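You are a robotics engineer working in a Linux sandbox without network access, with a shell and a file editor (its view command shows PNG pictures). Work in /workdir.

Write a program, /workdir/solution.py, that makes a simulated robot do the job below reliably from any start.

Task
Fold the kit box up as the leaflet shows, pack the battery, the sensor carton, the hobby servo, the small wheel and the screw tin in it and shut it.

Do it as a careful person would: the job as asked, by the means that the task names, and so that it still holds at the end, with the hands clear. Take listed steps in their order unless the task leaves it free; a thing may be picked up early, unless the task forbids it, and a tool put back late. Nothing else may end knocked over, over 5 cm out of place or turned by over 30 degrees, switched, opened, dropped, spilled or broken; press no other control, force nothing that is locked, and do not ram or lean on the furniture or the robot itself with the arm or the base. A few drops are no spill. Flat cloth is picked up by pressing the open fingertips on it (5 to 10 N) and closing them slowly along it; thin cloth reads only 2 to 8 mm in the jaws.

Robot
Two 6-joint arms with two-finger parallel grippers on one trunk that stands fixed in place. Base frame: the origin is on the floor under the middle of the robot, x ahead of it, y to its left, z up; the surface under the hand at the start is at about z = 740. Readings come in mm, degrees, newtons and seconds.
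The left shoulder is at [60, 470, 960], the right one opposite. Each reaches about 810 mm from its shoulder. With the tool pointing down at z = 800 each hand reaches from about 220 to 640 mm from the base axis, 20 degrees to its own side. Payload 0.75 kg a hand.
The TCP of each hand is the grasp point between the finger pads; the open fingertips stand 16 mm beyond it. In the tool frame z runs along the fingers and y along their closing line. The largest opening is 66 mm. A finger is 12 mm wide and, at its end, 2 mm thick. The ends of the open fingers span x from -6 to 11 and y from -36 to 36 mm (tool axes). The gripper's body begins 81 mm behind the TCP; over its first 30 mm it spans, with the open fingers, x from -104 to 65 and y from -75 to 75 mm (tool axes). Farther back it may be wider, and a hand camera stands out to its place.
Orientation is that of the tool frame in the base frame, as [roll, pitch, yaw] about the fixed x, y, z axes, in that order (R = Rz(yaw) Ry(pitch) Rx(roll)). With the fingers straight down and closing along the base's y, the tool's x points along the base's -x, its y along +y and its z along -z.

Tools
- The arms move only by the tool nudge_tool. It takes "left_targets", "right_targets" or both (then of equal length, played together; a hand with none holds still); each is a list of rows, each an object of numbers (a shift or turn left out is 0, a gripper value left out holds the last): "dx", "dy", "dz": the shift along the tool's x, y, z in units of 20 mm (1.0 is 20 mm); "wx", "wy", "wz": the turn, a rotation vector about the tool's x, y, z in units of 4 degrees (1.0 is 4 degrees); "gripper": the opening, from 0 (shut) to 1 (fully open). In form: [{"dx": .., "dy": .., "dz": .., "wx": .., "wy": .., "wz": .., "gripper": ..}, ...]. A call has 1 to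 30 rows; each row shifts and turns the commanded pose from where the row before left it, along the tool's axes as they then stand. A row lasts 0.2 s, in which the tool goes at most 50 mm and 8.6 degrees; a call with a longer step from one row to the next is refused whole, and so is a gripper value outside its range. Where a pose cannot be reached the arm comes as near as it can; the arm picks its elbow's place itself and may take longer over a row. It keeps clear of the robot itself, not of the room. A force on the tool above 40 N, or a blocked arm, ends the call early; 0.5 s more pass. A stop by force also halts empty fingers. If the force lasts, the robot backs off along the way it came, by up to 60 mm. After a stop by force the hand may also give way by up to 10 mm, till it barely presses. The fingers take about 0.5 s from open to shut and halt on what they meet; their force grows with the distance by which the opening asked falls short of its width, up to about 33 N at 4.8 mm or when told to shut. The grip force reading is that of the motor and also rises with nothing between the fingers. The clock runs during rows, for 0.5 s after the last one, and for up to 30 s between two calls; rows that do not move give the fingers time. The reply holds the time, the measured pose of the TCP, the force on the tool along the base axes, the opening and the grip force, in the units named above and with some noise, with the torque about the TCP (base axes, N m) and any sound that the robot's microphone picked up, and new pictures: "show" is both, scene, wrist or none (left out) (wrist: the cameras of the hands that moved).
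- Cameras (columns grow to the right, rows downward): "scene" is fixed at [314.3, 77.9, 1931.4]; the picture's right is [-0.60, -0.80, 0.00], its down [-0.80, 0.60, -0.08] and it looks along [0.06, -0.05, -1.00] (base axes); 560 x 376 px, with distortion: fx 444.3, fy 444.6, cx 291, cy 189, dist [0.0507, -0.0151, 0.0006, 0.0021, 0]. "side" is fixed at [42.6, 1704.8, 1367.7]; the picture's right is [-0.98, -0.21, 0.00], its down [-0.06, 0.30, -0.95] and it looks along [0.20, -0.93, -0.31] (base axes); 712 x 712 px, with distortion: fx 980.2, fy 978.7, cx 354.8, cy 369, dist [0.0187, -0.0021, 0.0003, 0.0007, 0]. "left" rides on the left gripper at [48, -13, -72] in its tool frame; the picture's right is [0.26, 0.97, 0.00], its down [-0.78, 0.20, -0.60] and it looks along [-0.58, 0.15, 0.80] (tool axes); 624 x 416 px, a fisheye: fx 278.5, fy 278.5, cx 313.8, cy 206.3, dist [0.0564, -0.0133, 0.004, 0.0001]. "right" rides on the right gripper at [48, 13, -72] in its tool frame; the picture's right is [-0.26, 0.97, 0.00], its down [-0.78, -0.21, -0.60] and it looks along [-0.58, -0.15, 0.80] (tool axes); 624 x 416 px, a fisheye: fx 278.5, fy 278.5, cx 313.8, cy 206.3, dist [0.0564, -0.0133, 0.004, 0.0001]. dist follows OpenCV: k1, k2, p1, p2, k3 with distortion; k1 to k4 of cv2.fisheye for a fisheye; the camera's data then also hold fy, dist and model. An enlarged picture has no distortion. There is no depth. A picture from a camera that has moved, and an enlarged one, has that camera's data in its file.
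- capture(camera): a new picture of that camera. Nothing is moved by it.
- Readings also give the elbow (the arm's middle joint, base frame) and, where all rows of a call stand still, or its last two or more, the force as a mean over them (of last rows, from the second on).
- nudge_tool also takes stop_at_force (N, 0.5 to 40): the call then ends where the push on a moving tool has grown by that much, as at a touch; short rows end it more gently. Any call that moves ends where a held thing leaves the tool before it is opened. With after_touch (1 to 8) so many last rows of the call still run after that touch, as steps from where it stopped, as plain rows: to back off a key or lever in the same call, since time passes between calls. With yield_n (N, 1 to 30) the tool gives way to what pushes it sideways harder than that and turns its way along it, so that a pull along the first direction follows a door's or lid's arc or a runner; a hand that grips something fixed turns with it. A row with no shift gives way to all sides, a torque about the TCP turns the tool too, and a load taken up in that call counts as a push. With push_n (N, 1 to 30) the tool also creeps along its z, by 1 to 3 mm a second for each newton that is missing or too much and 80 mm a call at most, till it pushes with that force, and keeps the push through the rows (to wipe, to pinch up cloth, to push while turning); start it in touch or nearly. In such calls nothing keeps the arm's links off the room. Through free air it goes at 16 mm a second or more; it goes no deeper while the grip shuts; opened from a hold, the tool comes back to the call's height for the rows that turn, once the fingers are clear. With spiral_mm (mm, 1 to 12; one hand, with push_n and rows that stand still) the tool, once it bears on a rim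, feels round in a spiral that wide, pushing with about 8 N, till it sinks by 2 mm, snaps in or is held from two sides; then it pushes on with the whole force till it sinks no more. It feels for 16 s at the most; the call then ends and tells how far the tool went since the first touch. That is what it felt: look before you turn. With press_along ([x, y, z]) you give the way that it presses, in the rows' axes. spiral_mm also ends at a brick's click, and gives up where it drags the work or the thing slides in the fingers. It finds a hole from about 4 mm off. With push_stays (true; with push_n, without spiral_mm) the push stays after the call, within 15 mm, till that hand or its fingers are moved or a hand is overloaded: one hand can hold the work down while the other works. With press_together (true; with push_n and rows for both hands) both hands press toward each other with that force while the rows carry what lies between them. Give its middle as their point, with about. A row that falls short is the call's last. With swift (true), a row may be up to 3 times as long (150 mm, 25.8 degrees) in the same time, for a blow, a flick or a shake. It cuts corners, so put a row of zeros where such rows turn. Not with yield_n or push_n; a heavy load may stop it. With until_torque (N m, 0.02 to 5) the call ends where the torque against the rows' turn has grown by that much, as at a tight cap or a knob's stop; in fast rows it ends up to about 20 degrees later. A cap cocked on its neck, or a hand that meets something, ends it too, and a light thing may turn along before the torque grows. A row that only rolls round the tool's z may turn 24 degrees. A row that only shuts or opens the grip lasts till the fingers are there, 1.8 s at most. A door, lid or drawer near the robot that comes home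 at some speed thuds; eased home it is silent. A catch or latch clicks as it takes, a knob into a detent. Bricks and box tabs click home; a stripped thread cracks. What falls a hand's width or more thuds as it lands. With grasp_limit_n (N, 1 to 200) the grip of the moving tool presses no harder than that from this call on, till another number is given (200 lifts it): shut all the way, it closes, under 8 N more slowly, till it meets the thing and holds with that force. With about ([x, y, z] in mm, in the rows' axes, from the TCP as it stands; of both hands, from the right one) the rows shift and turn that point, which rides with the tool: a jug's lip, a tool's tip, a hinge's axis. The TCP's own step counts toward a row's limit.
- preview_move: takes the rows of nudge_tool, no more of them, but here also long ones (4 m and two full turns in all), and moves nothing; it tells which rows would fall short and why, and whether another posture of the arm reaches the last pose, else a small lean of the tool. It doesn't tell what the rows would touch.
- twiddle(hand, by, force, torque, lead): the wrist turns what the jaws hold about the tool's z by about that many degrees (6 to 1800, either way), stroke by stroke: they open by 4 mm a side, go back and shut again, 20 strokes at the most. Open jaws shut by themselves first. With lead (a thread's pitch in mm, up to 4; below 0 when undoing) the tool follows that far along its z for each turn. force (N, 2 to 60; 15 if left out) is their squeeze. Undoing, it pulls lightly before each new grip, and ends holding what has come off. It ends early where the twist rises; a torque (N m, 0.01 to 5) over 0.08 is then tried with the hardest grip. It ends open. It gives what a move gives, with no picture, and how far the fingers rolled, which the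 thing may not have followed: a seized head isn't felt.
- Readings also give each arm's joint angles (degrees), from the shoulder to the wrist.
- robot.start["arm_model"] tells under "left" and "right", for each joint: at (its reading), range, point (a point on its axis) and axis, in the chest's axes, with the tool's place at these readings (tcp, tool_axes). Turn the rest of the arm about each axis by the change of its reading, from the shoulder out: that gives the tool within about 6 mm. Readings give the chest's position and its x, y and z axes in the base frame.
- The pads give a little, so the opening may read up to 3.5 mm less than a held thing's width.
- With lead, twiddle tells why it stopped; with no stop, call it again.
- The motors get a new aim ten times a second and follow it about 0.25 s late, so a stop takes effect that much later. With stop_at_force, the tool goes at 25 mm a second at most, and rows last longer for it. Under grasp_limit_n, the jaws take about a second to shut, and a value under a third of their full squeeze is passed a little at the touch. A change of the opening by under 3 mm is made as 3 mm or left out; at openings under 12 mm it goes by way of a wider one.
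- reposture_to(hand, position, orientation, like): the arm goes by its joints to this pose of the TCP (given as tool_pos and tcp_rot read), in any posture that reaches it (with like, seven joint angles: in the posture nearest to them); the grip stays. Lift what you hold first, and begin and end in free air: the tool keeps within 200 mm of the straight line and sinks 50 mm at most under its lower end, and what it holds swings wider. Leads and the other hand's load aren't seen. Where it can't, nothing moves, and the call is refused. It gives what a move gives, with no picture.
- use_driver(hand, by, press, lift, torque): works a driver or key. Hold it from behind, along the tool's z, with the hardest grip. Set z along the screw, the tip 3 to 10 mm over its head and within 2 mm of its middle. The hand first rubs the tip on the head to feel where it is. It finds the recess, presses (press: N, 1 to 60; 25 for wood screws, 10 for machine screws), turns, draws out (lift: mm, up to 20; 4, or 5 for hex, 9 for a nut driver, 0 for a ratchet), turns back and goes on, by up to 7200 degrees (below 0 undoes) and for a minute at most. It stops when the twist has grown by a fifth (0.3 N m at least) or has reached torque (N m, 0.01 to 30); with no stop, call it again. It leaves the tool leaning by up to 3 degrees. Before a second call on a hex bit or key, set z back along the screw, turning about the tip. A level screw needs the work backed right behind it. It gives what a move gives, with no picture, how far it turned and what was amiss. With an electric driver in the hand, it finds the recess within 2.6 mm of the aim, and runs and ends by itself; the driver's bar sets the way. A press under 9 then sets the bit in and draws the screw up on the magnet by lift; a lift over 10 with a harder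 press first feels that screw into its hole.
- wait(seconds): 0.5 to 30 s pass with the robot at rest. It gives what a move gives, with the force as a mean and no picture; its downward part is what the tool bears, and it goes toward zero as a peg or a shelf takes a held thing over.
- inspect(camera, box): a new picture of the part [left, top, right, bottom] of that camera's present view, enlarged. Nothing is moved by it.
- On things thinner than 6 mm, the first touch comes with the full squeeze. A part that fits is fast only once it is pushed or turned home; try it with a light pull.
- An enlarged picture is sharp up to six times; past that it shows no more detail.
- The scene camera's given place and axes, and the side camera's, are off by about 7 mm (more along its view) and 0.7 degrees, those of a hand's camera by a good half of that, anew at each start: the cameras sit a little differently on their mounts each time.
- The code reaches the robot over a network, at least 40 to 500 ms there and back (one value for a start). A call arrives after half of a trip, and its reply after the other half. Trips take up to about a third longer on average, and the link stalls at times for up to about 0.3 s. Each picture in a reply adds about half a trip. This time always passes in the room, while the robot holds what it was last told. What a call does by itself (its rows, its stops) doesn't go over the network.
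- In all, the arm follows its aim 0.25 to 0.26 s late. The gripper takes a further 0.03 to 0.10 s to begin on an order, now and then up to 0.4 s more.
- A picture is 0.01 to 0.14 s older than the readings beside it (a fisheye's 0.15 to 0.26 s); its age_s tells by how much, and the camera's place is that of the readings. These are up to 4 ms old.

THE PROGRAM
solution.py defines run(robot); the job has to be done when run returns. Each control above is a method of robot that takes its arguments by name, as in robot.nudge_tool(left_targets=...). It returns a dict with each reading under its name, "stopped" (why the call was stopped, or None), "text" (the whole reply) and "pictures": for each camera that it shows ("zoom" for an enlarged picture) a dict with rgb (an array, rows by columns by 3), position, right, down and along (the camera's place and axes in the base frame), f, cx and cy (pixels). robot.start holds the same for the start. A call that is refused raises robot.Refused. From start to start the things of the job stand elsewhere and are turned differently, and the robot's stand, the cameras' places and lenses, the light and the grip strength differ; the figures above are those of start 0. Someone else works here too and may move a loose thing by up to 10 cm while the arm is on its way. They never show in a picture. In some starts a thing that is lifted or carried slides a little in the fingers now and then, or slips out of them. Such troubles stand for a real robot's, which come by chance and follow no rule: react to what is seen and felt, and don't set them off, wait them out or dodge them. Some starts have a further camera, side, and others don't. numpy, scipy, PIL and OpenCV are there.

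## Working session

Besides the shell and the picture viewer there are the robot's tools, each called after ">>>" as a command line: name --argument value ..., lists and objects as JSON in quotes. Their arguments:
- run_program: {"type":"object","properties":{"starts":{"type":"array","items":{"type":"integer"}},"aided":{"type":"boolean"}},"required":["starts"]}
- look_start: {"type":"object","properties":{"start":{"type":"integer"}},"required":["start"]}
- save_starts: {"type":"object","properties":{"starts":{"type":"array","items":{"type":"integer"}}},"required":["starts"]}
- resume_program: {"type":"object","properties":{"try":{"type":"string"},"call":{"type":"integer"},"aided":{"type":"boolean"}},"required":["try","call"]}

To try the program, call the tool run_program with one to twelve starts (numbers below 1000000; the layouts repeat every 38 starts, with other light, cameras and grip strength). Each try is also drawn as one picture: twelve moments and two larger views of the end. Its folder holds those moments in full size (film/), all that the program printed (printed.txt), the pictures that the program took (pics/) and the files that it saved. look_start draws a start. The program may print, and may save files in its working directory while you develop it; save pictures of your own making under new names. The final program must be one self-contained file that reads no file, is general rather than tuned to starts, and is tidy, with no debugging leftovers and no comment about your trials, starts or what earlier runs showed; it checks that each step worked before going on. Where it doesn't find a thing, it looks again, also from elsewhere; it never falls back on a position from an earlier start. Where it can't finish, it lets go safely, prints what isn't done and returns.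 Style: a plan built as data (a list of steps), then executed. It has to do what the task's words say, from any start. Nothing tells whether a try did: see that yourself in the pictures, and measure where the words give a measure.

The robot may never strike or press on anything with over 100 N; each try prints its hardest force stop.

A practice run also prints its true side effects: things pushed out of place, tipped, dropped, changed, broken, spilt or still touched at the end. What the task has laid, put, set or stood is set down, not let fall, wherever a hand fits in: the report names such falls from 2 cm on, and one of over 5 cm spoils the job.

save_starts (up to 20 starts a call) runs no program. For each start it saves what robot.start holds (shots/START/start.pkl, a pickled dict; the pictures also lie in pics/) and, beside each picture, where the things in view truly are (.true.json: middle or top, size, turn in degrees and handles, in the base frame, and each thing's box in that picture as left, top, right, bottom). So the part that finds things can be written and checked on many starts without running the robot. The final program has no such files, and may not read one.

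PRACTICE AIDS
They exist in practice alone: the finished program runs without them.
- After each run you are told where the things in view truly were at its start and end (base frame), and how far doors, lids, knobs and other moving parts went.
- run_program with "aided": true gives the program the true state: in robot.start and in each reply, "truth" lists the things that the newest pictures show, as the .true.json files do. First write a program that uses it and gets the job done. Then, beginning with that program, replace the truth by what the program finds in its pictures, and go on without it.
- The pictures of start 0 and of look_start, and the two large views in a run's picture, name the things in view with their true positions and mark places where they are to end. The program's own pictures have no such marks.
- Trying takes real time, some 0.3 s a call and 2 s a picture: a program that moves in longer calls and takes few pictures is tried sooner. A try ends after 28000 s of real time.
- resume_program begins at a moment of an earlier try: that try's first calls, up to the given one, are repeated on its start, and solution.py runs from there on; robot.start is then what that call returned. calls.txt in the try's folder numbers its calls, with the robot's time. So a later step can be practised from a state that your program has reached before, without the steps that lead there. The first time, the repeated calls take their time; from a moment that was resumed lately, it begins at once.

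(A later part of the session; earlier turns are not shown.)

```bash
cd /workdir && cat dev/harness.py dev/job0.py dev/fold2.py dev/fold3.py
```

```text
# ================================================================ dev harness (not in the final program)
import json, pickle, time, os, traceback
np.set_printoptions(precision=1, suppress=True, linewidth=200)
_out = open('out.txt', 'w')
def say(*a): print(*a, file=_out, flush=True)
class Spy:
    def __init__(s, robot, n=0):
        s._r = robot; s.start = robot.start; s.Refused = robot.Refused; s.n = n; s.truth = {}; s.fresh = set(); s.log = open('log.jsonl', 'w'); s.note(robot.start); s.last = robot.start; s.tag = ''
    def note(s, r):
        if r.get('truth'):
            s.fresh = {t['name'] for t in r['truth']}
            s.truth.update({t['name']: t for t in r['truth']})
    def __getattr__(s, name):
        def f(**k):
            s.n += 1
            try: r = getattr(s._r, name)(**k)
            except s.Refused as e:
                say(s.n, 'REFUSED', name, e); raise
            s.note(r)
            if 'clock' in r: s.last = r
            d = {a: b for a, b in r.items() if a not in ('pictures', 'text')}
            d['n'] = s.n; d['call'] = name; d['tag'] = s.tag; d['pics'] = list(r.get('pictures') or [])
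            s.log.write(json.dumps(d, default=str) + '\n'); s.log.flush()
            odd = {a: b for a, b in d.items() if not a.startswith(('left_', 'right_', 'chest', 'clock', 'truth', 'n', 'call', 'tag', 'pics', 'stops so far')) and 'joints allow' not in a and b and name not in ('inspect', 'capture')}
            if odd: say(s.n, '!!', odd)
            return r
        return f
    def folds(s):
        return ' '.join('%s=%.0f' % (n[8:].replace('right ', 'R').replace('left ', 'L').replace(' ', '_'), s.truth[n]['now']) for n in sorted(s.fresh) if 'now' in s.truth[n] and abs(s.truth[n]['now']) > .5)
    def box(s):
        t = s.truth['kit box']; return 'box %s %s%s' % (t['centre'], t['yaw'], ' tilt %s' % t['tilt'] if t.get('tilt') else '')
def save(job, name):
    spy = job.hands.robot; job.hands.robot = None; reply, job.hands.reply = job.hands.reply, None
    pickle.dump((spy.n, spy.truth, {k: pack(v) for k, v in job.__dict__.items()}), open('ck_%s.pkl' % name, 'wb'))
    job.hands.robot = spy; job.hands.reply = reply
def pack(o):
    if type(o).__name__ == 'Arm': return ('@arm', o.name)
    if type(o).__name__ == 'Hands': return ('@hands', {a.name: dict(a.__dict__) for a in o.arms})
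    if type(o).__name__ in ('Box', 'View'): return ('@' + type(o).__name__, {k: pack(v) for k, v in o.__dict__.items() if k not in ('rgb', 'red', 'blueness', 'hidden')})
    if isinstance(o, dict): return {k: pack(v) for k, v in o.items()}
    if isinstance(o, (list, tuple)): return type(o)(pack(v) for v in o)
    return o
def load(robot, path, cls):
    n, truth, d = pickle.load(open('/workdir/runs/' + path, 'rb'))
    spy = Spy(robot, n); spy.truth = {**truth, **spy.truth}
    hands = Hands.__new__(Hands); hands.robot = spy; hands.reply = robot.start
    for name, a in d['hands'][1].items():
        arm = Arm.__new__(Arm); arm.__dict__.update(a); setattr(hands, name, arm)
    hands.arms = hands.left, hands.right
    def un(o):
        if isinstance(o, tuple) and o and isinstance(o[0], str) and o[0].startswith('@'):
            if o[0] == '@arm': return getattr(hands, o[1])
            if o[0] == '@hands': return hands
            c = globals()[o[0][1:]]; x = c.__new__(c); x.__dict__.update({k: un(v) for k, v in o[1].items()}); return x
        if isinstance(o, dict): return {k: un(v) for k, v in o.items()}
        if isinstance(o, (list, tuple)): return type(o)(un(v) for v in o)
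        return o
    job = cls.__new__(cls); job.__dict__.update({k: un(v) for k, v in d.items()})
    return job
_shots = [0]
def peek(job, tag, at=(0, 0, 25), half=170, cams=('side',)):
    from PIL import Image
    spy = job.hands.robot
    for cam in cams:
        v = job.fixed[cam]; P = job.box.point(at); u = v.project(P); k = half * v.f[0] / np.linalg.norm(P - v.p); W, H = v.size
        r = spy.inspect(camera=cam, box=[int(max(0, u[0] - k)), int(max(0, u[1] - k * H / W)), int(min(W, u[0] + k)), int(min(H, u[1] + k * H / W))])
        im = r['pictures']['zoom']['rgb']
        Image.fromarray((255 * (im / 255.) ** .7).astype('u1')).save('p%03d_%s_%s.jpg' % (spy.n, tag, cam), quality=90)
        say(spy.n, tag, cam, spy.folds(), spy.box())
def state(job, tag=''):
    b = job.box; save(job, str(job.hands.robot.n))
    say(job.hands.robot.n, tag, 't=%.0f' % job.hands.reply['clock'], ' | '.join('%s tip %s F %s w %.1f' % (a.name[0], b.local(a.tip()), a.force @ b.R, a.width) for a in job.hands.arms))

def overlay(view, box, name):
    from PIL import Image
    im = cv2.resize((255 * (view.rgb / 255) ** .7).astype('u1'), None, fx=2, fy=2, interpolation=cv2.INTER_LINEAR)
    keep, flat, u, n = visible_rims(view, box)
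    if len(keep):
        good, e = white_edges(view, u, n, 2.5)
        for a, b, g in zip(u, e, good): cv2.circle(im, tuple(int(c) for c in np.round((a * 2 + .5) * 4)), 7, (0, 255, 0) if g and np.linalg.norm(a - b) < 1.2 else (255, 0, 0), -1, cv2.LINE_AA, 2)
    Image.fromarray(im).save(name, quality=88)
def short(name): return name if isinstance(name, str) else ('R' if name[1] > 0 else 'L') + name[0].replace(' ', '_')
def look(job, arms, creases=(), tag='', **k):
    H, box = job.hands, job.box; spy = H.robot
    pics = H.reply.get('pictures') or {}
    views = [View(pics[a.name] if a.name in pics else H.call('capture', camera=a.name)['pictures'][a.name]).ride_on(a) for a in arms]
    before = box.at.copy(); t = time.process_time()
    pickle.dump((pack(box), [(pack(v), v.rgb.astype('u1')) for v in views], creases, spy.truth, spy.fresh), open('v%03d.pkl' % spy.n, 'wb'))
    got = track(box, views, creases, **k)
    say(spy.n, 'look', tag, box.at, 'moved', box.at - before, ' '.join('%s=%.0f(%d/%d)' % (short(c), box.fold[c], *got[c]) for c in creases), 'all %d/%d' % tuple(np.sum(list(got.values()), 0)), '%.1fs' % (time.process_time() - t), '|', spy.folds(), spy.box())
    for v in views: overlay(v, box, 'o%03d_%s_%s.jpg' % (spy.n, tag, v.arm.name))
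    return got
class Job:
    def __init__(s, robot):
        s.hands = Hands(robot)
        s.fixed = {c: View(p) for c, p in robot.start['pictures'].items() if c in ('scene', 'side')}
    def shots(s, *arms):
        return [View(s.hands.call('capture', camera=a.name)['pictures'][a.name]).ride_on(a) for a in arms]
    def setup(s):
        H = s.hands
        s.box, score = find_blank(s.fixed['scene']); box = s.box
        for a in H.arms:
            H.swing(a, vec(330, a.side * 250, 960), aim(-Z, -X), a.q)
        mid = vec(385, np.clip(box.point(0, 83, 0)[1], -40, 40), TABLE); seen = []; views = {a: [] for a in H.arms}
        for k, (x, y, z, yaw, tx, ty) in enumerate([(-10, 130, 190, -20, 0, 0), (30, 150, 110, -80, -10, 0), (-40, 190, 70, -80, 0, -15), (-60, 170, 90, -20, 15, -10), (20, 170, 70, 40, -15, 5), (-20, 150, 90, 80, 0, 5)]):
            H.move({a: Way(mid + vec(x, a.side * y, z), aim(vec(sind(tx), a.side * sind(ty), -1), rot(Z * a.side * yaw) @ -X), 66, dwell=1) for a in H.arms}, step=40, show='wrist')
            for a in H.arms:
                v = View(H.reply['pictures'][a.name]).ride_on(a); views[a].append(v)
                if k == 0: a.mount = fit_mount([v]); v.place()
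                best = None; p0, R0 = v.p, v.R
                for d in ([(0, 0), (25, 0), (-25, 0), (0, 25), (0, -25)] if k == 0 else [(0, 0)]):
                    v.p, v.R = p0 + vec(*d, 0), R0
                    e = fit_view(v, box, (30, 20, 12, 6, 3, 2), (15, 4))
                    if best is None or e.count > best.count: best = e
                say(k, a.name, best.count, 'miss', best.miss(box)); seen.append(best)
            if k in (0, 5):
                if k == 5:
                    for a in H.arms: a.mount = fit_mount(views[a])
                say('cal', calibrate(box, seen), box.at)
        for e in seen: say('   res', e.view.arm.name, e.miss(box))
        for a in H.arms: say(a.name, a.offset, a.droop * 10, a.shift, a.mount)
def hand_boxes(side):
    """Lower and upper corners of the hand's body, from the fingertips, in tool axes."""
    return np.array([[(-38, -75, -120), (28, 75, -88)], [(35, -13 * side - 13, -114), (62, -13 * side + 13, -84)],
                     [(-118, -22, -156), (-35, 22, -108)], [(-42, -30, -230), (25, 30, -120)]], float)

def hand_points(arm, p, R, width):
    t = np.stack(np.meshgrid(*[(0, .25, .5, .75, 1)] * 3), -1).reshape(-1, 3)
    body = np.vstack([lo + t * (hi - lo) for lo, hi in hand_boxes(arm.side)])
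    fingers = [(x, s * (width / 2 + 2.5 + .42 * min(h, 55)), -h) for h in (0, 20, 40, 60, 80) for s in (1, -1) for x in (-5 - .35 * min(h, 65), 5 + .3 * min(h, 65))]
    return np.vstack([body, fingers]) @ R.T + p

def hand_gap(arm, p, R, width, points, fingers=True):
    Q = (points - p) @ R
    boxes = hand_boxes(arm.side)
    gap = np.linalg.norm(np.maximum(np.maximum(boxes[:, :1] - Q, Q - boxes[:, 1:]), 0), axis=2).min()
    if fingers:
        h, y = (-Q[:, 2]).clip(0, 88), np.abs(Q[:, 1]) - width / 2
        out = np.c_[np.maximum(Q[:, 0] - 5 - .3 * h.clip(0, 65), -Q[:, 0] - 5 - .35 * h.clip(0, 65)),
                    np.maximum(.09 * h - y, y - 2.5 - .42 * h.clip(0, 55)), np.abs(-Q[:, 2] - h)]
        gap = min(gap, np.linalg.norm(out.clip(0), axis=1).min())
    return gap

class Cut:
    """The upright plane across a crease on the table; u points out of it."""
    def __init__(s, box, at, out, camera, pitch):
        s.origin, s.u, s.camera, s.pitch = box.point(*at, 0), box.R @ vec(*out, 0), box.R @ vec(*camera, 0), pitch
    def v(s, u, z): return s.u * u + Z * z
    def R(s, tilt):
        """tilt: the hand leans outward."""
        return rot(np.cross(Z, s.u) * tilt) @ aim(-Z * cosd(s.pitch) - s.camera * sind(s.pitch), s.camera)
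    def way(s, u, z, tilt, half, push=(0, 0), **k):
        """half: how far the point (u, z) lies outward of the middle between the fingertips."""
        R = s.R(tilt)
        return Way(s.origin + s.v(u - half * cosd(tilt), z + half * sind(tilt)) - R[:, 2] * 4.85 * abs(np.tan(np.radians(s.pitch))), R, push=s.v(*push), **k)
    def finger(s, arm, sign=1):
        p, R = arm.pose(); p = p + R[:, 1] * np.sign(R[:, 1] @ s.u) * sign * arm.width / 2 + R[:, 2] * 4.85 * abs(np.tan(np.radians(s.pitch))) - s.origin
        return vec(p @ s.u, p[2], p @ np.cross(s.u, Z))

def moment(length, angle, rest=0): return length * max(1.05, .67 + .0065 * angle) * np.clip((angle - rest) / (10 + .7 * rest), 0, 1)
def rest_after(most): return .6 * most
def polar(r, t): return r * vec(cosd(t), sind(t))

def pinch(job, arm, cut, L, rest, turn, level=2., d=8.5, tag=''):
    H = job.hands; w = min(66, L + 15); h = L * sind(rest)
    def inner(z, a, w, push=0, **k): return cut.way(-d, z + 2.5 * sind(max(a, 0)), -a, -w / 2, (0, -push), **k)
    def span(a): return d * cosd(a) + np.sqrt(L ** 2 - (h + d * sind(a)) ** 2)
    H.move({arm: [inner(12 + h, -level, w, grip=w), inner(5, -level, w, step=4), inner(CARD, -level, w, 24, step=1.)]}, step=15); say('  land', cut.finger(arm), cut.finger(arm, -1), arm.force)
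    arm.nudge = arm.nudge + Z * (CARD - cut.finger(arm, -1)[1])
    H.move({arm: inner(CARD, -level, span(0), 26, grip=span(0) - 11, dwell=3)}, step=3, grasp_limit_n=14); say('  shut', cut.finger(arm), cut.finger(arm, -1), arm.force, arm.width, H.reply[arm.name + '_gripper_force'])
    H.move({arm: [inner(CARD, 3, span(3), 24, step=4), inner(CARD, turn, span(turn), 22, step=9, dwell=4)]}); say('  turn', cut.finger(arm), cut.finger(arm, -1), arm.force, arm.width, H.reply[arm.name + '_gripper_force'])
    H.move({arm: [inner(CARD + 2, turn * .8, w, grip=w, step=5), inner(10, turn / 2, w, step=8), inner(45, 0, w)]}, step=15)

def flap_ways(cut, L, length, rest, most, tilt=4, H=7., press=0.):
    def at(t, h, share=1., down=0., **k):
        under, M = vec(0, CARD / 2) + polar(CARD / 2, t - 90), moment(length, t, rest)
        if t <= 90:
            side = max(M / L, np.interp(t, (35, 60), (H, 0)))
            q, push = under + polar(L, t) - (0, h), vec(-side, max(0, M / L - side * sind(t)) * cosd(t) - down)
        else:
            q = under + polar(L - h, t)
            push = (polar(1, t + 90) - polar(min(.5, (t - 90) / 100), t)) * M / (L - h) + polar(k.pop('extra', 0), t + 90)
        return cut.way(*q, tilt, 33, push * share, **k)
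    h = min(14, L * sind(rest) - 1)
    u, z = polar(L, rest) - (0, h)
    ways = [cut.way(u + 7, z + h + 15, tilt, 33, grip=66), cut.way(u + 7, z + 3, tilt, 33, step=10), cut.way(u + 6, z, tilt, 33, step=3), at(rest, h, step=2.5, dwell=1)]
    for t in np.linspace(rest, most, int((most - rest) / 7) + 2)[1:]:
        ways.append(at(t, np.interp(t, (55, 90), (h, 14)), down=np.interp(t, (45, 65), (0, 4 * (h < 13))), step=8))
    if press: ways.append(at(most + 1, 14, extra=press, step=.25))
    end = rest_after(most)
    back = [at(t, 14, .8 * (t - end) / (most - end), step=12) for t in np.linspace(most, end, 7)[1:]]
    u = max(0, L * cosd(end)) + 10
    return ways, back + [cut.way(u, L - 14, tilt, 33, step=10), cut.way(u, L + 25, tilt, 33)]

def hold(job, arm, p, R, force=22):
    p = p - R[:, 2] * 4.85 * abs(R[2, 0] / R[2, 2])
    job.hands.move({arm: [Way(p + Z * 70, R, 0), Way(p + Z * (CARD + 6), R), Way(p + Z * CARD, R, push=(0, 0, -force), step=1.5)]}, step=25)
def lift(job, arm, by=60):
    p, R = arm.pose(); job.hands.move({arm: [Way(p + Z, R, step=.5), Way(p + Z * by, R)]}, step=20)
def gaps(job, arm, other, ways):
    pts = hand_points(other, *other.pose(), other.width)
    say('   hand gap', min(hand_gap(arm, w.p, w.R, 66, pts) for w in ways).round())
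def lean(box, toward, angle, camera):
    return box.R @ aim(-Z * cosd(angle) - vec(*toward, 0) * sind(angle), vec(*camera, 0))

def reach_of(R, sign, height, toward):
    """How far one finger stands out from the middle of its tip's inner edge in a level direction, up to this height."""
    foot = np.array([(x, sign * y, 0) for x in (4.9, -4.9) for y in (0, 2.5)]) @ R.T
    slope = np.array([(x, sign * y, -1) for x in (.21, -.35) for y in (.09, .42)]) @ R.T
    return (np.vstack([foot, foot + slope * ((height - foot[:, 2]) / slope[:, 2])[:, None]]) @ toward).max()

def ear_ways(box, s, e, R, most, r=44., tip=14.):
    sign = np.sign(R[:, 1] @ box.R[:, 0] * s)
    def finger(p, w, **k): return Way(p - R[:, 1] * sign * w / 2, R, w, **k)
    def at(a, share=1., off=0., **k):
        ahead = box.R @ vec(-s * cosd(a), -e * sind(a), 0)
        p = box.point(s * (SIDE - r * sind(a)), e * (EAR + r * cosd(a)), tip) - ahead * (reach_of(R, sign, 50 - tip, ahead) + 1.4 + off)
        return finger(p, np.interp(a, (10, 70), (66, 30)) if share == 1 else 30, push=ahead * share * moment(47, a + 45) / r, **k)
    first = box.point(s * (SIDE + 54), e * (EAR + 30), tip)
    ways = [finger(first + Z * 65, 66), finger(first, 66), finger(box.point(s * (SIDE + 25), e * (EAR + 34), tip), 66, step=10)]
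    ways += [at(a, step=9) for a in np.linspace(0, most, int(most / 12) + 2)]
    end = rest_after(most) - 5
    back = [at(a, .9 * (a - end) / (most - end), step=14) for a in np.linspace(most, end, 5)[1:]]
    return ways, back + [at(end, 0, 8), Way(at(end, 0, 8).p + Z * 60, R)]
def bent(cut, arm):
    u, z, _ = cut.finger(arm); u += 1.5
    return np.degrees(np.arctan2(z - CARD / 2, u) + np.arcsin(CARD / 2 / np.hypot(u, z - CARD / 2)))
def set_crease(job, arm, brace, cut, last, most, seconds=5):
    H = job.hands
    for k in range(4):
        short = most - bent(cut, arm); say('   bent', round(most - short, 1), cut.finger(arm), arm.force)
        if short < 1.5: break
        last.p = last.p + cut.v(*polar(min(short, 8) * .66, most + 90)); last.step, last.dwell = 2, 3
        H.move({arm: last}, brace=brace)
    H.call('wait', seconds=seconds); say('   bent', round(bent(cut, arm), 1), cut.finger(arm), arm.force)
def chain_point(a, b, r, off=CARD / 2):
    """A point on the inner wall's outer face, r from its crease; a: front wall's angle, b: the two upper creases' sum."""
    return vec(0, CARD / 2) + polar(WALL, a) + polar(6.7, a + b / 2) + polar(r, a + b) + polar(off, a + b - 90)

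def front_up(job, arm, brace, cut, rise, most=100, bend=60, tilt=4, side=6.):
    H = job.hands; L = 109.
    def at(u, z, push=(0, 0), tilt=tilt, **k): return cut.way(u, z, tilt, 33, push, **k)
    h0 = min(12, rise - .5); t0 = np.degrees(rise / L)
    ways = [at(L + 8, 50, grip=66), at(L + 8, rise - h0 + 3, step=10), at(L + 7, rise - h0, step=3), at(L, rise - h0, (-side, 0), step=2.5, dwell=2)]
    for t in np.linspace(t0, 60, 8)[1:]:
        h = np.interp(t, (35, 60), (h0, 12))
        H_ = np.interp(t, (20, 50), (side, 3))
        ways.append(at(*(polar(L, t) - (0, h)), (-H_, (2 - H_ * sind(t)) / cosd(t) - 2 * (t > 35)), step=5 if t < 15 else 8))
    H.move({arm: ways}, brace=brace, step=20); say('  up', cut.finger(arm), arm.force); peek(job, 'up', (0, -130, 40), 130)
    ways = []
    for a, b, lean in ((70, 10, 6), (85, 15, 10), (most, 25, 14), (most, bend, 18)):
        r = 50 - 14 * (a + b > 90)
        q = chain_point(a, b, r) - (0, 14 * (a + b <= 90))
        ways.append(at(*q, polar(230 / (r + 6 + 53 * cosd(b)), a + b + 90), lean, step=10))
    gaps(job, arm, brace, ways)
    H.move({arm: ways}, brace=brace); say('  over', cut.finger(arm), arm.force, ways[-1].p - arm.tip()); peek(job, 'over', (0, -100, 40), 130)
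    H.move({arm: [at(10, 85, tilt=10), at(50, 85), at(80, 80), at(80, 130)]}, step=14, brace=brace)
def fang(job, name):
    return job.hands.robot.truth['kit box ' + name]['now']
def roll_ways(cut, a0, b0, r=36.):
    def at(a, b, tilt, N, w=None, off=0., drag=0., **k):
        phi = a + b
        q = chain_point(a, b, r, CARD / 2 + off) if phi > 90 else chain_point(a, b, 50.1, CARD / 2 + off) - (0, 50.1 - r)
        if phi < 155: q = q + (2.3, -1)
        w = w or (2 - q[0]) / cosd(tilt)
        return cut.way(*q, tilt, -w / 2, polar(N, phi + 90) + polar(drag, phi), grip=w, **k)
    first = at(a0, b0, 24, 0, 66, 9)
    return [[Way(first.p + Z * 40, first.R, 66), first, at(a0, b0, 24, 1, 66, step=4), at(68, b0 + 8, 24, 2.5, 66, step=10), at(82, 35, 24, 3.5, 66, step=10), at(88, 55, 24, 6, 66, step=8)],
            [at(88, 75, 24, 8, 66, step=7), at(88, 92, 24, 10, 60, step=7)],
            [at(89, 110, 22, 10, step=5), at(90, 135, 16, 8, step=5)],
            [at(90, 155, 8, 4, step=5), at(90, 170, 0, 0, step=4)]], at(90, 180, 0, 0)
```

```bash
cd /workdir && cat dev/fold4.py dev/fold5.py; for n in 22 25 26 27 28 29; do echo "## e$n"; cat dev/e$n.py; done
```

```text
LID = LID_END - END - WALL
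def tip_reach(R, sign, toward):
    """How far a fingertip stands out from the middle of its inner edge."""
    return (np.array([(x, sign * y, 0) for x in (4.9, -4.9) for y in (0, 2.5)]) @ R.T @ toward).max()
def lid_point(back, lid, r, d=0.):
    return vec(END, CARD / 2) + polar(WALL, back) + polar(r, back + lid) + polar(d, back + lid + 90)
def hold_top(job, arm, x=0., force=24):
    box = job.box; R = lean(box, (0, -1), 35, (0, 1))
    p = box.point(x, -90, 55) + R[:, 0] * 4.9
    job.hands.move({arm: [Way(p + Z * 50, R, 0), Way(p + Z * 7, R), Way(p, R, push=(0, 0, -force), step=1.5)]}, step=25)
def lid_lift(job, K, F, most=56, d=22):
    box = job.box; cut = Cut(box, (0, 0), (0, 1), (1, 0), 0)
    def at(t, **k):
        tilt = -min(t * .25, 30)
        return cut.way(*(lid_point(t / 2, t / 2, LID) + polar(d, 90 - tilt)), tilt, 0, **k)
    job.hands.move({K: [Way(at(0).p + Z * 60, at(0).R, 40), at(0, step=10), at(0, grip=0, dwell=4)]}, grasp_limit_n=10); say('  grip', K.width)
    job.hands.move({K: [at(t) for t in np.linspace(0, most, 6)[1:]]}, step=14); job.hands.call('wait', seconds=4); peek(job, 'lift', (0, 120, 80), 220); state(job, 'lift')
    top = at(most)
    job.hands.move({K: [at(t) for t in np.linspace(most, most * .6, 3)[1:]] + [at(most * .6, grip=60, dwell=2), Way(at(most * .6).p + box.R @ vec(0, 10, 70), at(0).R)]}, step=14)
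def straddle(box, s, turn=35, out=6):
    R = Cut(box, (s * WING, 0), (s, 0), (0, 1), 20).R(out)
    return R @ rot(Z * s * turn)
def edge_reach(R, sign, height, toward):
    """How far a finger's leading edge stands out from the middle of its tip's inner edge, at a height above that."""
    foot = np.array([(x, sign * y, 0) for x in (4.9, -4.9) for y in (0, 2.5)]) @ R.T
    slope = np.array([(x, sign * y, -1) for x in (.21, -.35) for y in (.09, .42)]) @ R.T
    return ((foot + slope * ((height - foot[:, 2]) / slope[:, 2])[:, None]) @ toward).max()
def lid_ways(box, rest, x=0., camera=1, tilt=30, end=70):
    R = Cut(box, (0, 0), (0, 1), (camera, 0), 0).R(tilt); rear = np.sign(R[:, 1] @ box.R[:, 1])
    def at(back, lid, r, w, push=(0, 0), off=0., **k):
        world = back + lid
        ahead = box.R @ vec(0, *polar(1, max(world, 85) + 90))
        if world > 85:
            p = box.point(x, *lid_point(back, lid, r, -CARD / 2)) - ahead * (tip_reach(R, -rear, ahead) + off)
        else:
            p = box.point(x, *lid_point(back, lid, LID + 1, -CARD / 2)) - Z * (LID - r) - ahead * (edge_reach(R, -rear, LID - r, ahead) + off)
        w = min(w, (box.local(p)[1] - END - 2.5) / -cosd(tilt)) if lid > 60 else w
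        return Way(p + R[:, 1] * rear * w / 2, R, w, box.R @ vec(0, *push), **k)
    r0 = LID - min(25, lid_point(*rest, LID)[1] - 9)
    first = at(*rest, r0, 0, off=32)
    up = [Way(first.p + Z * 90, R, 0), first, at(*rest, r0, 0, off=16, step=6), at(*rest, r0, 0, (-3, 0), off=5, step=3, dwell=2)]
    for world in np.linspace(sum(rest), 90, 13)[1:]:
        up.append(at(world * .8, world * .2, np.interp(world, (60, 90), (r0, 130)), np.interp(world, (40, 80), (0, 66)), (np.interp(world, (30, 60), (-3, -1.5)), np.interp(world, (10, 30), (.7, 0))), off=max(0, 6 - world / 4), step=8 if world < 20 else 16))
    over = [at(82, 20, 90, 66, (-2, 0), step=14), at(88, 24, 52, 66, (-3, -1), step=12), at(90, 32, 52, 66, (-4.5, -1), step=5)]
    down = [at(90, lid, r, 66, polar(3.8, 180 + lid) + (-1, 0), step=4) for lid, r in ((45, 54), (58, 56), (end, 57))]
    return up, over, down[:2], down[2:]
def tuck_ways(box, lid, flap, x=0., camera=1, d=26.):
    R = Cut(box, (0, 0), (0, -1), (camera, 0), 0).R(27); inner = np.sign(R[:, 1] @ box.R[:, 1])
    def at(lid, flap, force=0., down=0., off=0., **k):
        world = 90 + lid + flap
        ahead = box.R @ vec(0, *polar(1, world + 90))
        p = box.point(x, *(lid_point(90, lid, LID) + polar(d, world) + polar(CARD / 2 + off, world - 90))) - ahead * tip_reach(R, inner, ahead)
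        return Way(p, R, 0, box.R @ vec(0, force, -down), **k)
    last = 183 - lid
    bend = [at(lid, flap, off=30), at(lid, flap, step=6)] + [at(lid, a, np.interp(a, (flap, last), (2, 12)), step=4) for a in np.linspace(flap, last, 5)[1:]]
    bend[-1].dwell = 2
    enter = [at(t, 183 - t, 12, 1, step=5) for t in (76, 80.5)]
    out = at(80.5, 102.5, off=14, step=3)
    return bend, enter, [out, Way(out.p + vec(0, 0, 70), R)]
def fold_flap(job, F, K, name, cut, L, length, most, press, tag):
    H, box = job.hands, job.box
    H.move({F: cut().way(40, 70, 0, 33, dwell=1)}, show='wrist'); look(job, [F], [], 'pre')
    for _ in range(3):
        if box.fold[name] > 16: break
        pinch(job, F, cut(), L, box.fold[name], 32); box.fold[name] += 11; look(job, [F], [name], 'p1')
    ways, back = flap_ways(cut(), L, length, box.fold[name], most, H=6, press=press); gaps(job, F, K, ways + back)
    H.move({F: ways}, brace=K); set_crease(job, F, K, cut(), ways[-1], most); peek(job, 'most', (0, 260, 20)); state(job, 'most')
    H.move({F: back}, brace=K); box.fold[name] = .6 * most
    H.move({F: Way(box.point(0, 330, 120), cut().R(0), dwell=1)}, show='wrist'); look(job, [F], [name], 'rel'); state(job, tag)
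## e22
def run(robot):
    job = load(robot, '035_start0/ck_11.pkl', Job)
    H, box = job.hands, job.box; F, K = H.arms; P = box.point
    sides = [('side', 1), ('side', -1)]
    for s in (1, -1):
        name = ('side', s)
        def cut(): return Cut(box, (s * SIDE, -50), (s, 0), (0, -1), 12 if s > 0 else 15)
        H.move({F: cut().way(50, 70, 0, 33, dwell=1)}, show='wrist'); look(job, [F], [('side', 1)] if s < 0 else [], 'pre')
        for _ in range(3):
            pinch(job, F, cut(), 51.7, box.fold[name], 32); box.fold[name] += 11; look(job, [F], [name], 'p1')
            if box.fold[name] > 16: break
        ways, back = flap_ways(cut(), 51.7, 186, box.fold[name], 150, H=6, press=8); gaps(job, F, K, ways + back)
        H.move({F: ways}, brace=K); set_crease(job, F, K, cut(), ways[-1], 153); peek(job, 'most'); state(job, 'most')
        H.move({F: back}, brace=K); box.fold.update({name: 91, ('front ear', s): -28, ('back ear', s): -28})
        H.move({F: Way(P(0, -110, 120), cut().R(0), dwell=1)}, show='wrist'); look(job, [F], [name, ('front ear', s), ('back ear', s)], 'rel')
    state(job, 'sides')
    for s in (-1, 1):
        name = ('front ear', s); R = Cut(box, (s * SIDE, -60), (s, 0), (0, -1), 20).R(6)
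        ways, back = ear_ways(box, s, -1, R, -45, 146, tip=14); gaps(job, F, K, ways + back)
        H.move({F: ways}, step=20, brace=K); H.call('wait', seconds=4); state(job, 'ear'); say(F.goal[0] - F.tip()); peek(job, 'ear', (s * 60, -90, 30), 110)
        H.move({F: back}, step=20, brace=K); box.fold[name] = 85
        H.move({F: Way(P(0, -150, 130), R, 66, dwell=1)}, show='wrist'); look(job, [F], sides + [name], 'rel')
    peek(job, 'end'); state(job, 'end')
## e25
def run(robot):
    job = load(robot, '038_start0/ck_48.pkl', Job)
    H, box = job.hands, job.box; F, K = H.arms; P = box.point; sides = [('side', 1), ('side', -1)]
    box.fold['back ear', 1] = box.fold['back ear', -1] = -40
    for s in (-1, 1):
        name = ('front ear', s); R = Cut(box, (s * SIDE, -60), (s, 0), (0, -1), 20).R(6)
        ways, back = ear_ways(box, s, -1, R, 148); gaps(job, F, K, ways + back)
        H.move({F: ways}, step=20, brace=K); H.call('wait', seconds=4); state(job, 'ear'); say(F.goal[0] - F.tip()); peek(job, 'ear', (s * 60, -90, 30), 110)
        H.move({F: back}, step=20, brace=K); box.fold.update({name: 82, ('side', s): 87})
    H.move({F: Way(P(0, -150, 130), R, 66, dwell=1)}, show='wrist'); look(job, [F], sides + [('front ear', 1), ('front ear', -1)], 'rel'); state(job, 'ears')
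    def cut(y=END): return Cut(box, (0, -y), (0, -1), (1, 0), 0)
    lift(job, K, 15); hold(job, K, P(0, 65, 0), lean(box, (0, 1), 20, (0, -1)))
    H.move({F: cut().way(110, 100, 0, 33, grip=66, dwell=1)}, show='wrist'); look(job, [F], [], 'pre')
    pinch(job, F, cut(ROLL), 50.1, 0, 40); box.fold['inner'] = 14;  look(job, [F], ['inner'], 'pin'); state(job, 'pin')
    front_up(job, F, K, cut(), 50 * sind(box.fold['inner']), 88, 40)
    box.fold.update(front=48, top=3, inner=17)
    H.move({F: cut().way(90, 130, 0, 33, grip=66, dwell=1)}, show='wrist'); look(job, [F], ['front', 'inner'], 'rel'); state(job, 'up')
    cut = cut()
    parts, last = roll_ways(cut, box.fold['front'], box.fold['top'] + box.fold['inner'])
    for i, ways in enumerate(parts):
        gaps(job, F, K, ways)
        ok = H.move({F: ways}, brace=K, step=15, grasp_limit_n=200); say(i, cut.finger(F, -1), cut.finger(F), F.force @ box.R, F.width, H.reply['left_gripper_force'], ways[-1].p - F.tip()); peek(job, 'r%d' % i, (0, -90, 35), 110); state(job)
        if not ok: return
    last.grip = 0; last.dwell = 3
    H.move({F: last}, step=4, show='wrist'); say(cut.finger(F, -1), cut.finger(F), F.force @ box.R, F.width, H.reply['left_gripper_force']); peek(job, 'shut', (0, -90, 35), 110); state(job)
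    H.move({F: [Way(last.p, last.R, 30, dwell=2), Way(last.p + Z * 60, last.R, 30), Way(P(0, -60, 130), lean(box, (0, 0), 0, (1, 0)), 66)]}, step=15, show='wrist')
    box.fold.update({'front': 90, 'top': 90, 'inner': 90, ('side', 1): 88, ('side', -1): 88, ('front ear', 1): 90, ('front ear', -1): 90}); look(job, [F], [], 'end')
    peek(job, 'end', (0, -90, 35), 130); state(job, 'end')
## e26
def run(robot):
    job = load(robot, '039_start0/ck_72.pkl', Job)
    H, box = job.hands, job.box; F, K = H.arms; P = box.point
    cut = Cut(box, (0, -END), (0, -1), (1, 0), 0)
    def at(a, top, inner, r, tilt, push=(0, 0), w=None, off=0., **k):
        phi = a + top + inner
        q = vec(0, CARD / 2) + polar(WALL, a) + polar(6.7, a + top) + polar(CARD / 2 + off, phi - 90)
        q = q + (polar(r, phi) if phi > 90 else polar(50.1, phi) - (0, 50.1 - r))
        if phi < 155: q = q + (2.3, -1)
        w = w or (2 - q[0]) / cosd(tilt)
        return cut.way(*q, tilt, -w / 2, polar(push[0], phi + 90) + polar(push[1], phi), grip=w, **k)
    first = at(44, 2, 15, 30, 24, w=66, off=9)
    parts = [[Way(first.p + Z * 40, first.R, 66), first, at(44, 2, 15, 30, 24, (1, 0), 66, step=4), at(68, 3, 16, 12, 24, (2.5, 0), 66, step=10), at(86, 8, 18, 12, 24, (4, 0), 66, step=8)],
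             [at(89, 35, 20, 14, 24, (9, 3), 60, step=5), at(90, 70, 22, 18, 24, (10, 5), 50, step=4)],
             [at(90, 90, 30, 23, 24, (9, 5), 45, step=4)],
             [at(90, 95, 50, 30, 16, (8, 6), step=4)],
             [at(90, 90, 70, 36, 8, (4, 5), step=4), at(90, 90, 80, 39, 0, (0, 4), step=4)]]
    for i, ways in enumerate(parts):
        ok = H.move({F: ways}, brace=K, step=15, grasp_limit_n=200); say(i, cut.finger(F, -1), cut.finger(F), F.force @ box.R, F.width, H.reply['left_gripper_force'], ways[-1].p - F.tip()); peek(job, 'r%d' % i, (0, -90, 35), 110); state(job)
        if not ok: return
    last = at(90, 90, 90, 40, 0, (0, 4)); last.grip = 0; last.dwell = 3
    H.move({F: last}, step=4); say(cut.finger(F, -1), cut.finger(F), F.force @ box.R, F.width, H.reply['left_gripper_force']); peek(job, 'shut', (0, -90, 35), 110); state(job)
    H.move({F: [Way(last.p, last.R, 30, dwell=2), Way(last.p + Z * 60, last.R, 30), Way(P(0, -60, 130), lean(box, (0, 0), 0, (1, 0)), 66)]}, step=15, show='wrist')
    peek(job, 'end', (0, -90, 35), 130); state(job, 'end')
## e27
def run(robot):
    job = load(robot, '042_start0/ck_90.pkl', Job)
    H, box = job.hands, job.box; F, K = H.arms; P = box.point
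    R = lean(box, (0, 0), 0, (0, -1)); R = lean(box, (0, 0), 0, (1, 0))
    p = P(0, -89.5, 56)
    H.move({F: [Way(p + Z * 30, R, 0), Way(p + Z * 6, R, 0, step=8, dwell=1)]}, step=20); H.settle(F)
    for f in (10, 20, 30):
        ok = H.move({F: Way(p, R, 0, (0, 0, -f), step=1.5, dwell=3)}); say(f, box.local(F.tip()), F.force @ box.R, [l for l in H.reply['text'].split('\n') if not l.startswith(('left', 'right', 'chest'))]); peek(job, 't%d' % f, (0, -90, 35), 110); state(job)
        if not ok: break
    H.move({F: [Way(p + Z * 3, R, step=1), Way(p + Z * 60, R, 40), Way(P(0, -30, 110), lean(box, (0, 0), 0, (1, 0)), 66)]}, step=15, show='wrist')
    peek(job, 'end', (0, -90, 35), 130); state(job, 'end')
## e28
def run(robot):
    job = load(robot, '043_start0/ck_100.pkl', Job)
    H, box = job.hands, job.box; F, K = H.arms; P = box.point
    box.at = vec(407, 46, 180.5); box.fold.update({'front': 90, 'top': 84, 'inner': 95, ('side', 1): 89, ('side', -1): 89})
    H.move({F: Way(P(0, -110, 130), lean(box, (0, -1), 10, (1, 0)), 66, dwell=1)}, show='wrist'); look(job, [F], [], 'a')
    lift(job, K, 80)
    H.move({K: [Way(P(0, 140, 130), lean(box, (0, 1), 10, (1, 0)), 66), Way(P(0, 150, 120), lean(box, (0, 1), 20, (0, 1)), 66, dwell=1)]}, show='wrist'); look(job, [K], [('back ear', 1), ('back ear', -1)], 'b')
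    hold(job, F, P(0, -25, 0), lean(box, (0, -1), 20, (0, 1))); state(job, 'held')
    for s in (-1, 1):
        name = ('back ear', s); R = Cut(box, (s * SIDE, 60), (s, 0), (0, 1), 20).R(6)
        ways, back = ear_ways(box, s, 1, R, 148); gaps(job, K, F, ways + back)
        H.move({K: ways}, step=20, brace=F); H.call('wait', seconds=4); state(job, 'ear'); say(K.goal[0] - K.tip()); peek(job, 'ear', (s * 60, 90, 30), 110)
        H.move({K: back}, step=20, brace=F); box.fold.update({name: 87})
    H.move({K: Way(P(0, 170, 130), R, 66, dwell=1)}, show='wrist'); look(job, [K], [('back ear', 1), ('back ear', -1)], 'rel'); state(job, 'ears')
    p, R = F.pose(); d = vec(0, 110, 0)
    H.move({F: [Way(p, R, push=(0, 0, -10), step=.3), Way(p + d * .05, R, push=(0, 4, -10), step=3), Way(p + d, R, push=(0, 4, -10), step=12), Way(p + d, R, push=(0, 0, -10), dwell=1)]}); box.at += d
    H.move({K: Way(P(0, 240, 130), lean(box, (0, 1), 10, (0, 1)), 66, dwell=1)}, show='wrist'); look(job, [K], [], 'drag'); state(job, 'drag'); peek(job, 'drag', (0, 100, 30), 250)
    lift(job, F, 70)
    H.move({K: Way(P(0, 330, 130), lean(box, (0, 1), 10, (0, 1)), 66)})
    hold(job, F, P(0, 180, 0), lean(box, (0, -1), 20, (0, 1))); state(job, 'held'); peek(job, 'held', (0, 150, 30), 250)
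## e29
def fold_flap(job, F, K, name, cut, L, length, most, press, tag):
    H, box = job.hands, job.box
    H.move({F: cut().way(40, 70, 0, 33, dwell=1)}, show='wrist'); look(job, [F], [], 'pre')
    for _ in range(3):
        pinch(job, F, cut(), L, box.fold[name], 32); box.fold[name] += 11; look(job, [F], [name], 'p1')
        if box.fold[name] > 16: break
    ways, back = flap_ways(cut(), L, length, box.fold[name], most, H=6, press=press); gaps(job, F, K, ways + back)
    H.move({F: ways}, brace=K); set_crease(job, F, K, cut(), ways[-1], most); peek(job, 'most', (0, 260, 20)); state(job, 'most')
    H.move({F: back}, brace=K); box.fold[name] = .6 * most
    H.move({F: Way(box.point(0, 330, 120), cut().R(0), dwell=1)}, show='wrist'); look(job, [F], [name], 'rel'); state(job, tag)
def run(robot):
    job = load(robot, '044_start0/ck_120.pkl', Job)
    H, box = job.hands, job.box; F, K = H.arms; P = box.point
    fold_flap(job, K, F, ('wing', 1), lambda: Cut(box, (WING, 278), (1, 0), (0, 1), 12), 44.4, 169, 105, 0, 'w1')
    fold_flap(job, K, F, ('wing', -1), lambda: Cut(box, (-WING, 278), (-1, 0), (0, 1), 15), 44.4, 169, 155, 4, 'w2')
    H.move({K: Way(P(0, 380, 120), lean(box, (0, 1), 0, (1, 0)))})
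    lift(job, F, 15); hold(job, F, P(0, 165, 0), lean(box, (0, -1), 20, (0, 1)))
    fold_flap(job, K, F, 'flap', lambda: Cut(box, (0, LID_END), (0, 1), (1, 0), 0), 43.4, 163, 150, 0, 'flap')
```

```bash
cd /workdir && for n in 32 33 36 37; do echo "## e$n"; cat dev/e$n.py; done; cat dev/off.py dev/util.py dev/mont.py; echo; awk '/^def run/,0' runs/042_start0/solution.py
```

```text
## e32
def run(robot):
    job = load(robot, '045_start0/ck_172.pkl', Job)
    H, box = job.hands, job.box; F, K = H.arms; P = box.point
    H.move({K: Way(P(30, 300, 130), lean(box, (0, 1), 12, (0, 1)))})
    fold_flap(job, K, F, ('wing', 1), lambda: Cut(box, (WING, 278), (1, 0), (0, 1), 12), 44.4, 169, 160, 2, 'w1')
    H.move({K: Way(P(0, 420, 150), lean(box, (0, 1), 0, (1, 0)))})
    lift(job, F, 90)
    H.move({F: Way(P(0, -40, 140), lean(box, (0, -1), 25, (0, 1)), 66, dwell=1)}, show='wrist'); look(job, [F], [], 'a')
    hold_top(job, F); state(job, 'held')
    p, R = F.pose(); d = vec(0, -75, 0)
    H.move({F: [Way(p + d * .05, R, push=(0, -8, -24), step=3), Way(p + d, R, push=(0, -8, -24), step=12), Way(p + d, R, push=(0, 0, -24), dwell=1)]}); box.at += d; state(job, 'drag')
    H.move({K: Way(P(0, 330, 130), K.goal[1], dwell=1)}, show='wrist'); look(job, [K], [], 'b'); state(job, 'look')
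    lid_lift(job, K, F); peek(job, 'rel', (0, 120, 80), 220); state(job, 'rel')
    for i, ways in enumerate(lid_ways(box, (4, 2))):
        gaps(job, K, F, ways)
        ok = H.move({K: ways}, brace=F, step=20); say(i, ways[-1].p - K.tip()); peek(job, 'l%d' % i, (0, 50, 100), 170); state(job)
        if not ok: return
## e33
def alltruth(job, tag):
    spy = job.hands.robot
    for cam in ('scene',):
        job.hands.call('capture', camera=cam); say(spy.n, tag, cam, spy.folds(), spy.box())
def run(robot):
    job = load(robot, '049_start0/ck_198.pkl', Job)
    H, box = job.hands, job.box; F, K = H.arms; P = box.point
    p, R = F.pose()
    bend, enter, out = tuck_ways(box, 71, 78)
    H.move({F: [Way(p + Z * 1, R, step=.5), Way(p + box.R @ vec(0, -14, 6), R, step=6), Way(P(0, -135, 85), R), Way(P(0, -150, 95), bend[0].R)]}, step=20); peek(job, 'Fclear', (0, 0, 60), 170); state(job)
    ways = lid_ways(box, (4, 2), end=71)[3]
    H.move({K: ways}); say(ways[-1].p - K.tip()); peek(job, 'l71', (0, 0, 60), 170); state(job)
    for tag, ways in (('bend', bend), ('enter', enter)):
        gaps(job, F, K, ways)
        paths = {F: ways}
        ok = H.move(paths, step=15); say(tag, ways[-1].p - F.tip()); peek(job, tag, (0, 0, 60), 170); alltruth(job, tag); state(job)
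        if not ok: return
## e36
def run(robot):
    job = load(robot, '050_start0/ck_208.pkl', Job)
    H, box = job.hands, job.box; F, K = H.arms; P = box.point
    p, R = F.pose(); pk, RK = K.pose()
    H.move({K: Way(pk + box.R @ vec(0, -3, -11), RK, push=box.R @ vec(0, -5, -8), step=2, dwell=2), F: [Way(p, R, push=F.push, dwell=3), Way(p + box.R @ vec(0, -16, 3), R, step=3)]}); peek(job, 'K', (0, 0, 60), 170); state(job)
    R = lean(box, (0, -1), 15, (1, 0))
    H.move({F: [Way(P(0, -100, 100), R), Way(P(0, -55, 100), R), Way(P(0, -55, 80), R, step=10), Way(P(0, -58, 56), R, push=(0, 0, -3), step=4)]}, step=15); peek(job, 'p0', (0, 0, 60), 170); state(job)
    H.move({F: [Way(P(0, -58, 56), R, push=(0, 0, -14), step=2, dwell=3)]}, step=15); peek(job, 'p1', (0, 0, 60), 170); state(job)
    H.move({F: [Way(P(0, -58, 54), R, push=(0, 0, -22), step=1, dwell=3)]}, step=15); peek(job, 'p2', (0, 0, 60), 170); state(job)
    H.call('wait', seconds=6)
    p, RK = K.pose()
    H.move({K: [Way(p + box.R @ vec(0, 4, 4), RK, step=2), Way(p + box.R @ vec(0, 30, 80), RK)]}, step=15); peek(job, 'Koff', (0, 0, 60), 170); state(job)
    lift(job, F, 25); peek(job, 'Foff', (0, 0, 60), 170); state(job)
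    for k in range(2):
        H.call('wait', seconds=10); peek(job, 'w%d' % k, (0, 0, 60), 170)
## e37
from PIL import Image
def keep(job, pic, name, arm=None):
    spy = job.hands.robot
    pickle.dump((pic, pack(View(pic).ride_on(arm)) if arm else None, spy.truth), open('k%03d_%s.pkl' % (spy.n, name), 'wb'))
def run(robot):
    robot = Spy(robot); job = Job(robot); H = job.hands
    try:
        for a in H.arms:
            say(a.name, a.q); H.swing(a, vec(150, a.side * 230, 1030), aim(-Z, -Y * a.side), vec(a.side * 70, -30, 120, 0, 80, 0) * 0 + a.q); say(a.q, a.tip())
        pic = H.call('capture', camera='scene')['pictures']['scene']; keep(job, pic, 'scene'); Image.fromarray(pic['rgb']).save('p_scene.jpg')
        v = View(pic); job.fixed['scene'] = v
        u = v.project(np.array([(x, y, TABLE) for x in (170, 760) for y in (-620, 660)])); lo, hi = u.min(0).clip(0), np.minimum(u.max(0), v.size)
        pic = H.call('inspect', camera='scene', box=[int(c) for c in (*lo, *hi)])['pictures']['zoom']; keep(job, pic, 'zoom'); Image.fromarray(pic['rgb']).save('p_zoom.jpg'); say(pic['rgb'].shape, pic['f'])
        job.setup(); say(job.box.at, robot.box()); save(job, 'cal')
        for a in H.arms: H.move({a: Way(vec(330, a.side * 330, 900), aim(-Z, -X), 66)})
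        for k, pair in enumerate((('battery', 'small wheel'), ('sensor carton', 'screw tin'), ('hobby servo', None))):
            for dz, yaw in ((120, 0), (70, 50)):
                paths = {}
                for a, n in zip(H.arms, pair):
                    if n:
                        c = np.array(robot.truth[n]['centre']); d = c[:2] - a.points[0][:2]; r = np.linalg.norm(d)
                        paths[a] = Way(vec(*(c[:2] - d / r * max(0, r - 560)), TABLE + dz), aim(-Z, rot(Z * yaw) @ -vec(*d, 0)), 66, dwell=1)
                H.move(paths, show='wrist')
                for a, n in zip(H.arms, pair):
                    if n: keep(job, H.reply['pictures'][a.name], n.replace(' ', '_'), a); Image.fromarray(H.reply['pictures'][a.name]['rgb']).save('o%03d_%s.jpg' % (robot.n, a.name))
        save(job, 'end')
    except Exception:
        say(traceback.format_exc())
import sys, pickle, glob, json, os, time, numpy as np, cv2
sys.path.insert(0, '/workdir/dev'); import util
for f in sorted(glob.glob('/workdir/src/[a-f]_*.py')): exec(open(f).read())
np.set_printoptions(precision=1, suppress=True, linewidth=200)
def hand_shots():
    for f in sorted(glob.glob('/workdir/runs/054_*/k*.pkl')):
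        pic, v, T = pickle.load(open(f, 'rb'))
        if v is None: continue
        view = View(pic); view.p, view.R = v[1]['p'], v[1]['R']
        yield f, view, os.path.basename(f)[5:-4].replace('_', ' '), T
import json,numpy as np,cv2,glob,pickle,os
from PIL import Image
np.set_printoptions(precision=1,suppress=True,linewidth=200)
def load(f):
    f=f.replace('.png','')
    p=json.load(open(f+'.json'))
    p={k:(np.array(v,float) if isinstance(v,list) else v) for k,v in p.items()}
    p['rgb']=np.array(Image.open(f+'.png').convert('RGB')); return p
def truth(i):
    T={}
    for f in glob.glob(f'/workdir/shots/{i}/pics/*.true.json'):
        for t in json.load(open(f))['things']: T[t['name']]=t
    return T
def last(): return sorted(glob.glob('/workdir/runs/*'),key=lambda s:int(os.path.basename(s).split('_')[0]))[-1]
import sys,glob,os
from PIL import Image, ImageDraw
def mont(files,out,cols=3,w=560,labels=None):
    ims=[f if not isinstance(f,str) else Image.open(f).convert('RGB') for f in files]
    ims=[i.resize((w,int(i.height*w/i.width)),Image.LANCZOS) for i in ims]
    h=max(i.height for i in ims); rows=(len(ims)+cols-1)//cols
    W=Image.new('RGB',(w*cols,h*rows))
    d=ImageDraw.Draw(W)
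    for j,i in enumerate(ims):
        W.paste(i,(w*(j%cols),h*(j//cols)))
        t=labels[j] if labels else (os.path.basename(files[j]) if isinstance(files[j],str) else str(j))
        d.text((w*(j%cols)+3,h*(j//cols)+2),t,fill=(255,255,0))
    W.save(out)
if __name__=='__main__':
    cols=int(sys.argv[1]); w=int(sys.argv[2]); mont(sys.argv[3:],'/workdir/tmp/a.png',cols,w)

def run(robot):
    job = load(robot, '039_start0/ck_82.pkl', Job)
    H, box = job.hands, job.box; F, K = H.arms; P = box.point
    cut = Cut(box, (0, -END), (0, -1), (1, 0), 0)
    u, z, _ = cut.finger(F, -1)
    for tilt in (-6, -12, -18):
        gap = max(0, 32 * sind(-tilt - 5))
        w = cut.way(u, z - 2, tilt, -(8 + gap) / 2, (0, -10), grip=0, dwell=2)
        ok = H.move({F: w}, step=4); say(tilt, cut.finger(F, -1), cut.finger(F), F.force @ box.R, F.width, H.reply['left_ft_torque'], H.reply['left_tcp_rot']); peek(job, 't%d' % tilt, (0, -90, 35), 110); state(job)
        if not ok: break
    p, R = F.pose()
    H.move({F: [Way(p, R, 40, dwell=2), Way(p + Z * 60, R, 40), Way(P(0, -60, 130), lean(box, (0, 0), 0, (1, 0)), 66)]}, step=15, show='wrist')
    peek(job, 'end', (0, -90, 35), 130); state(job, 'end')
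```

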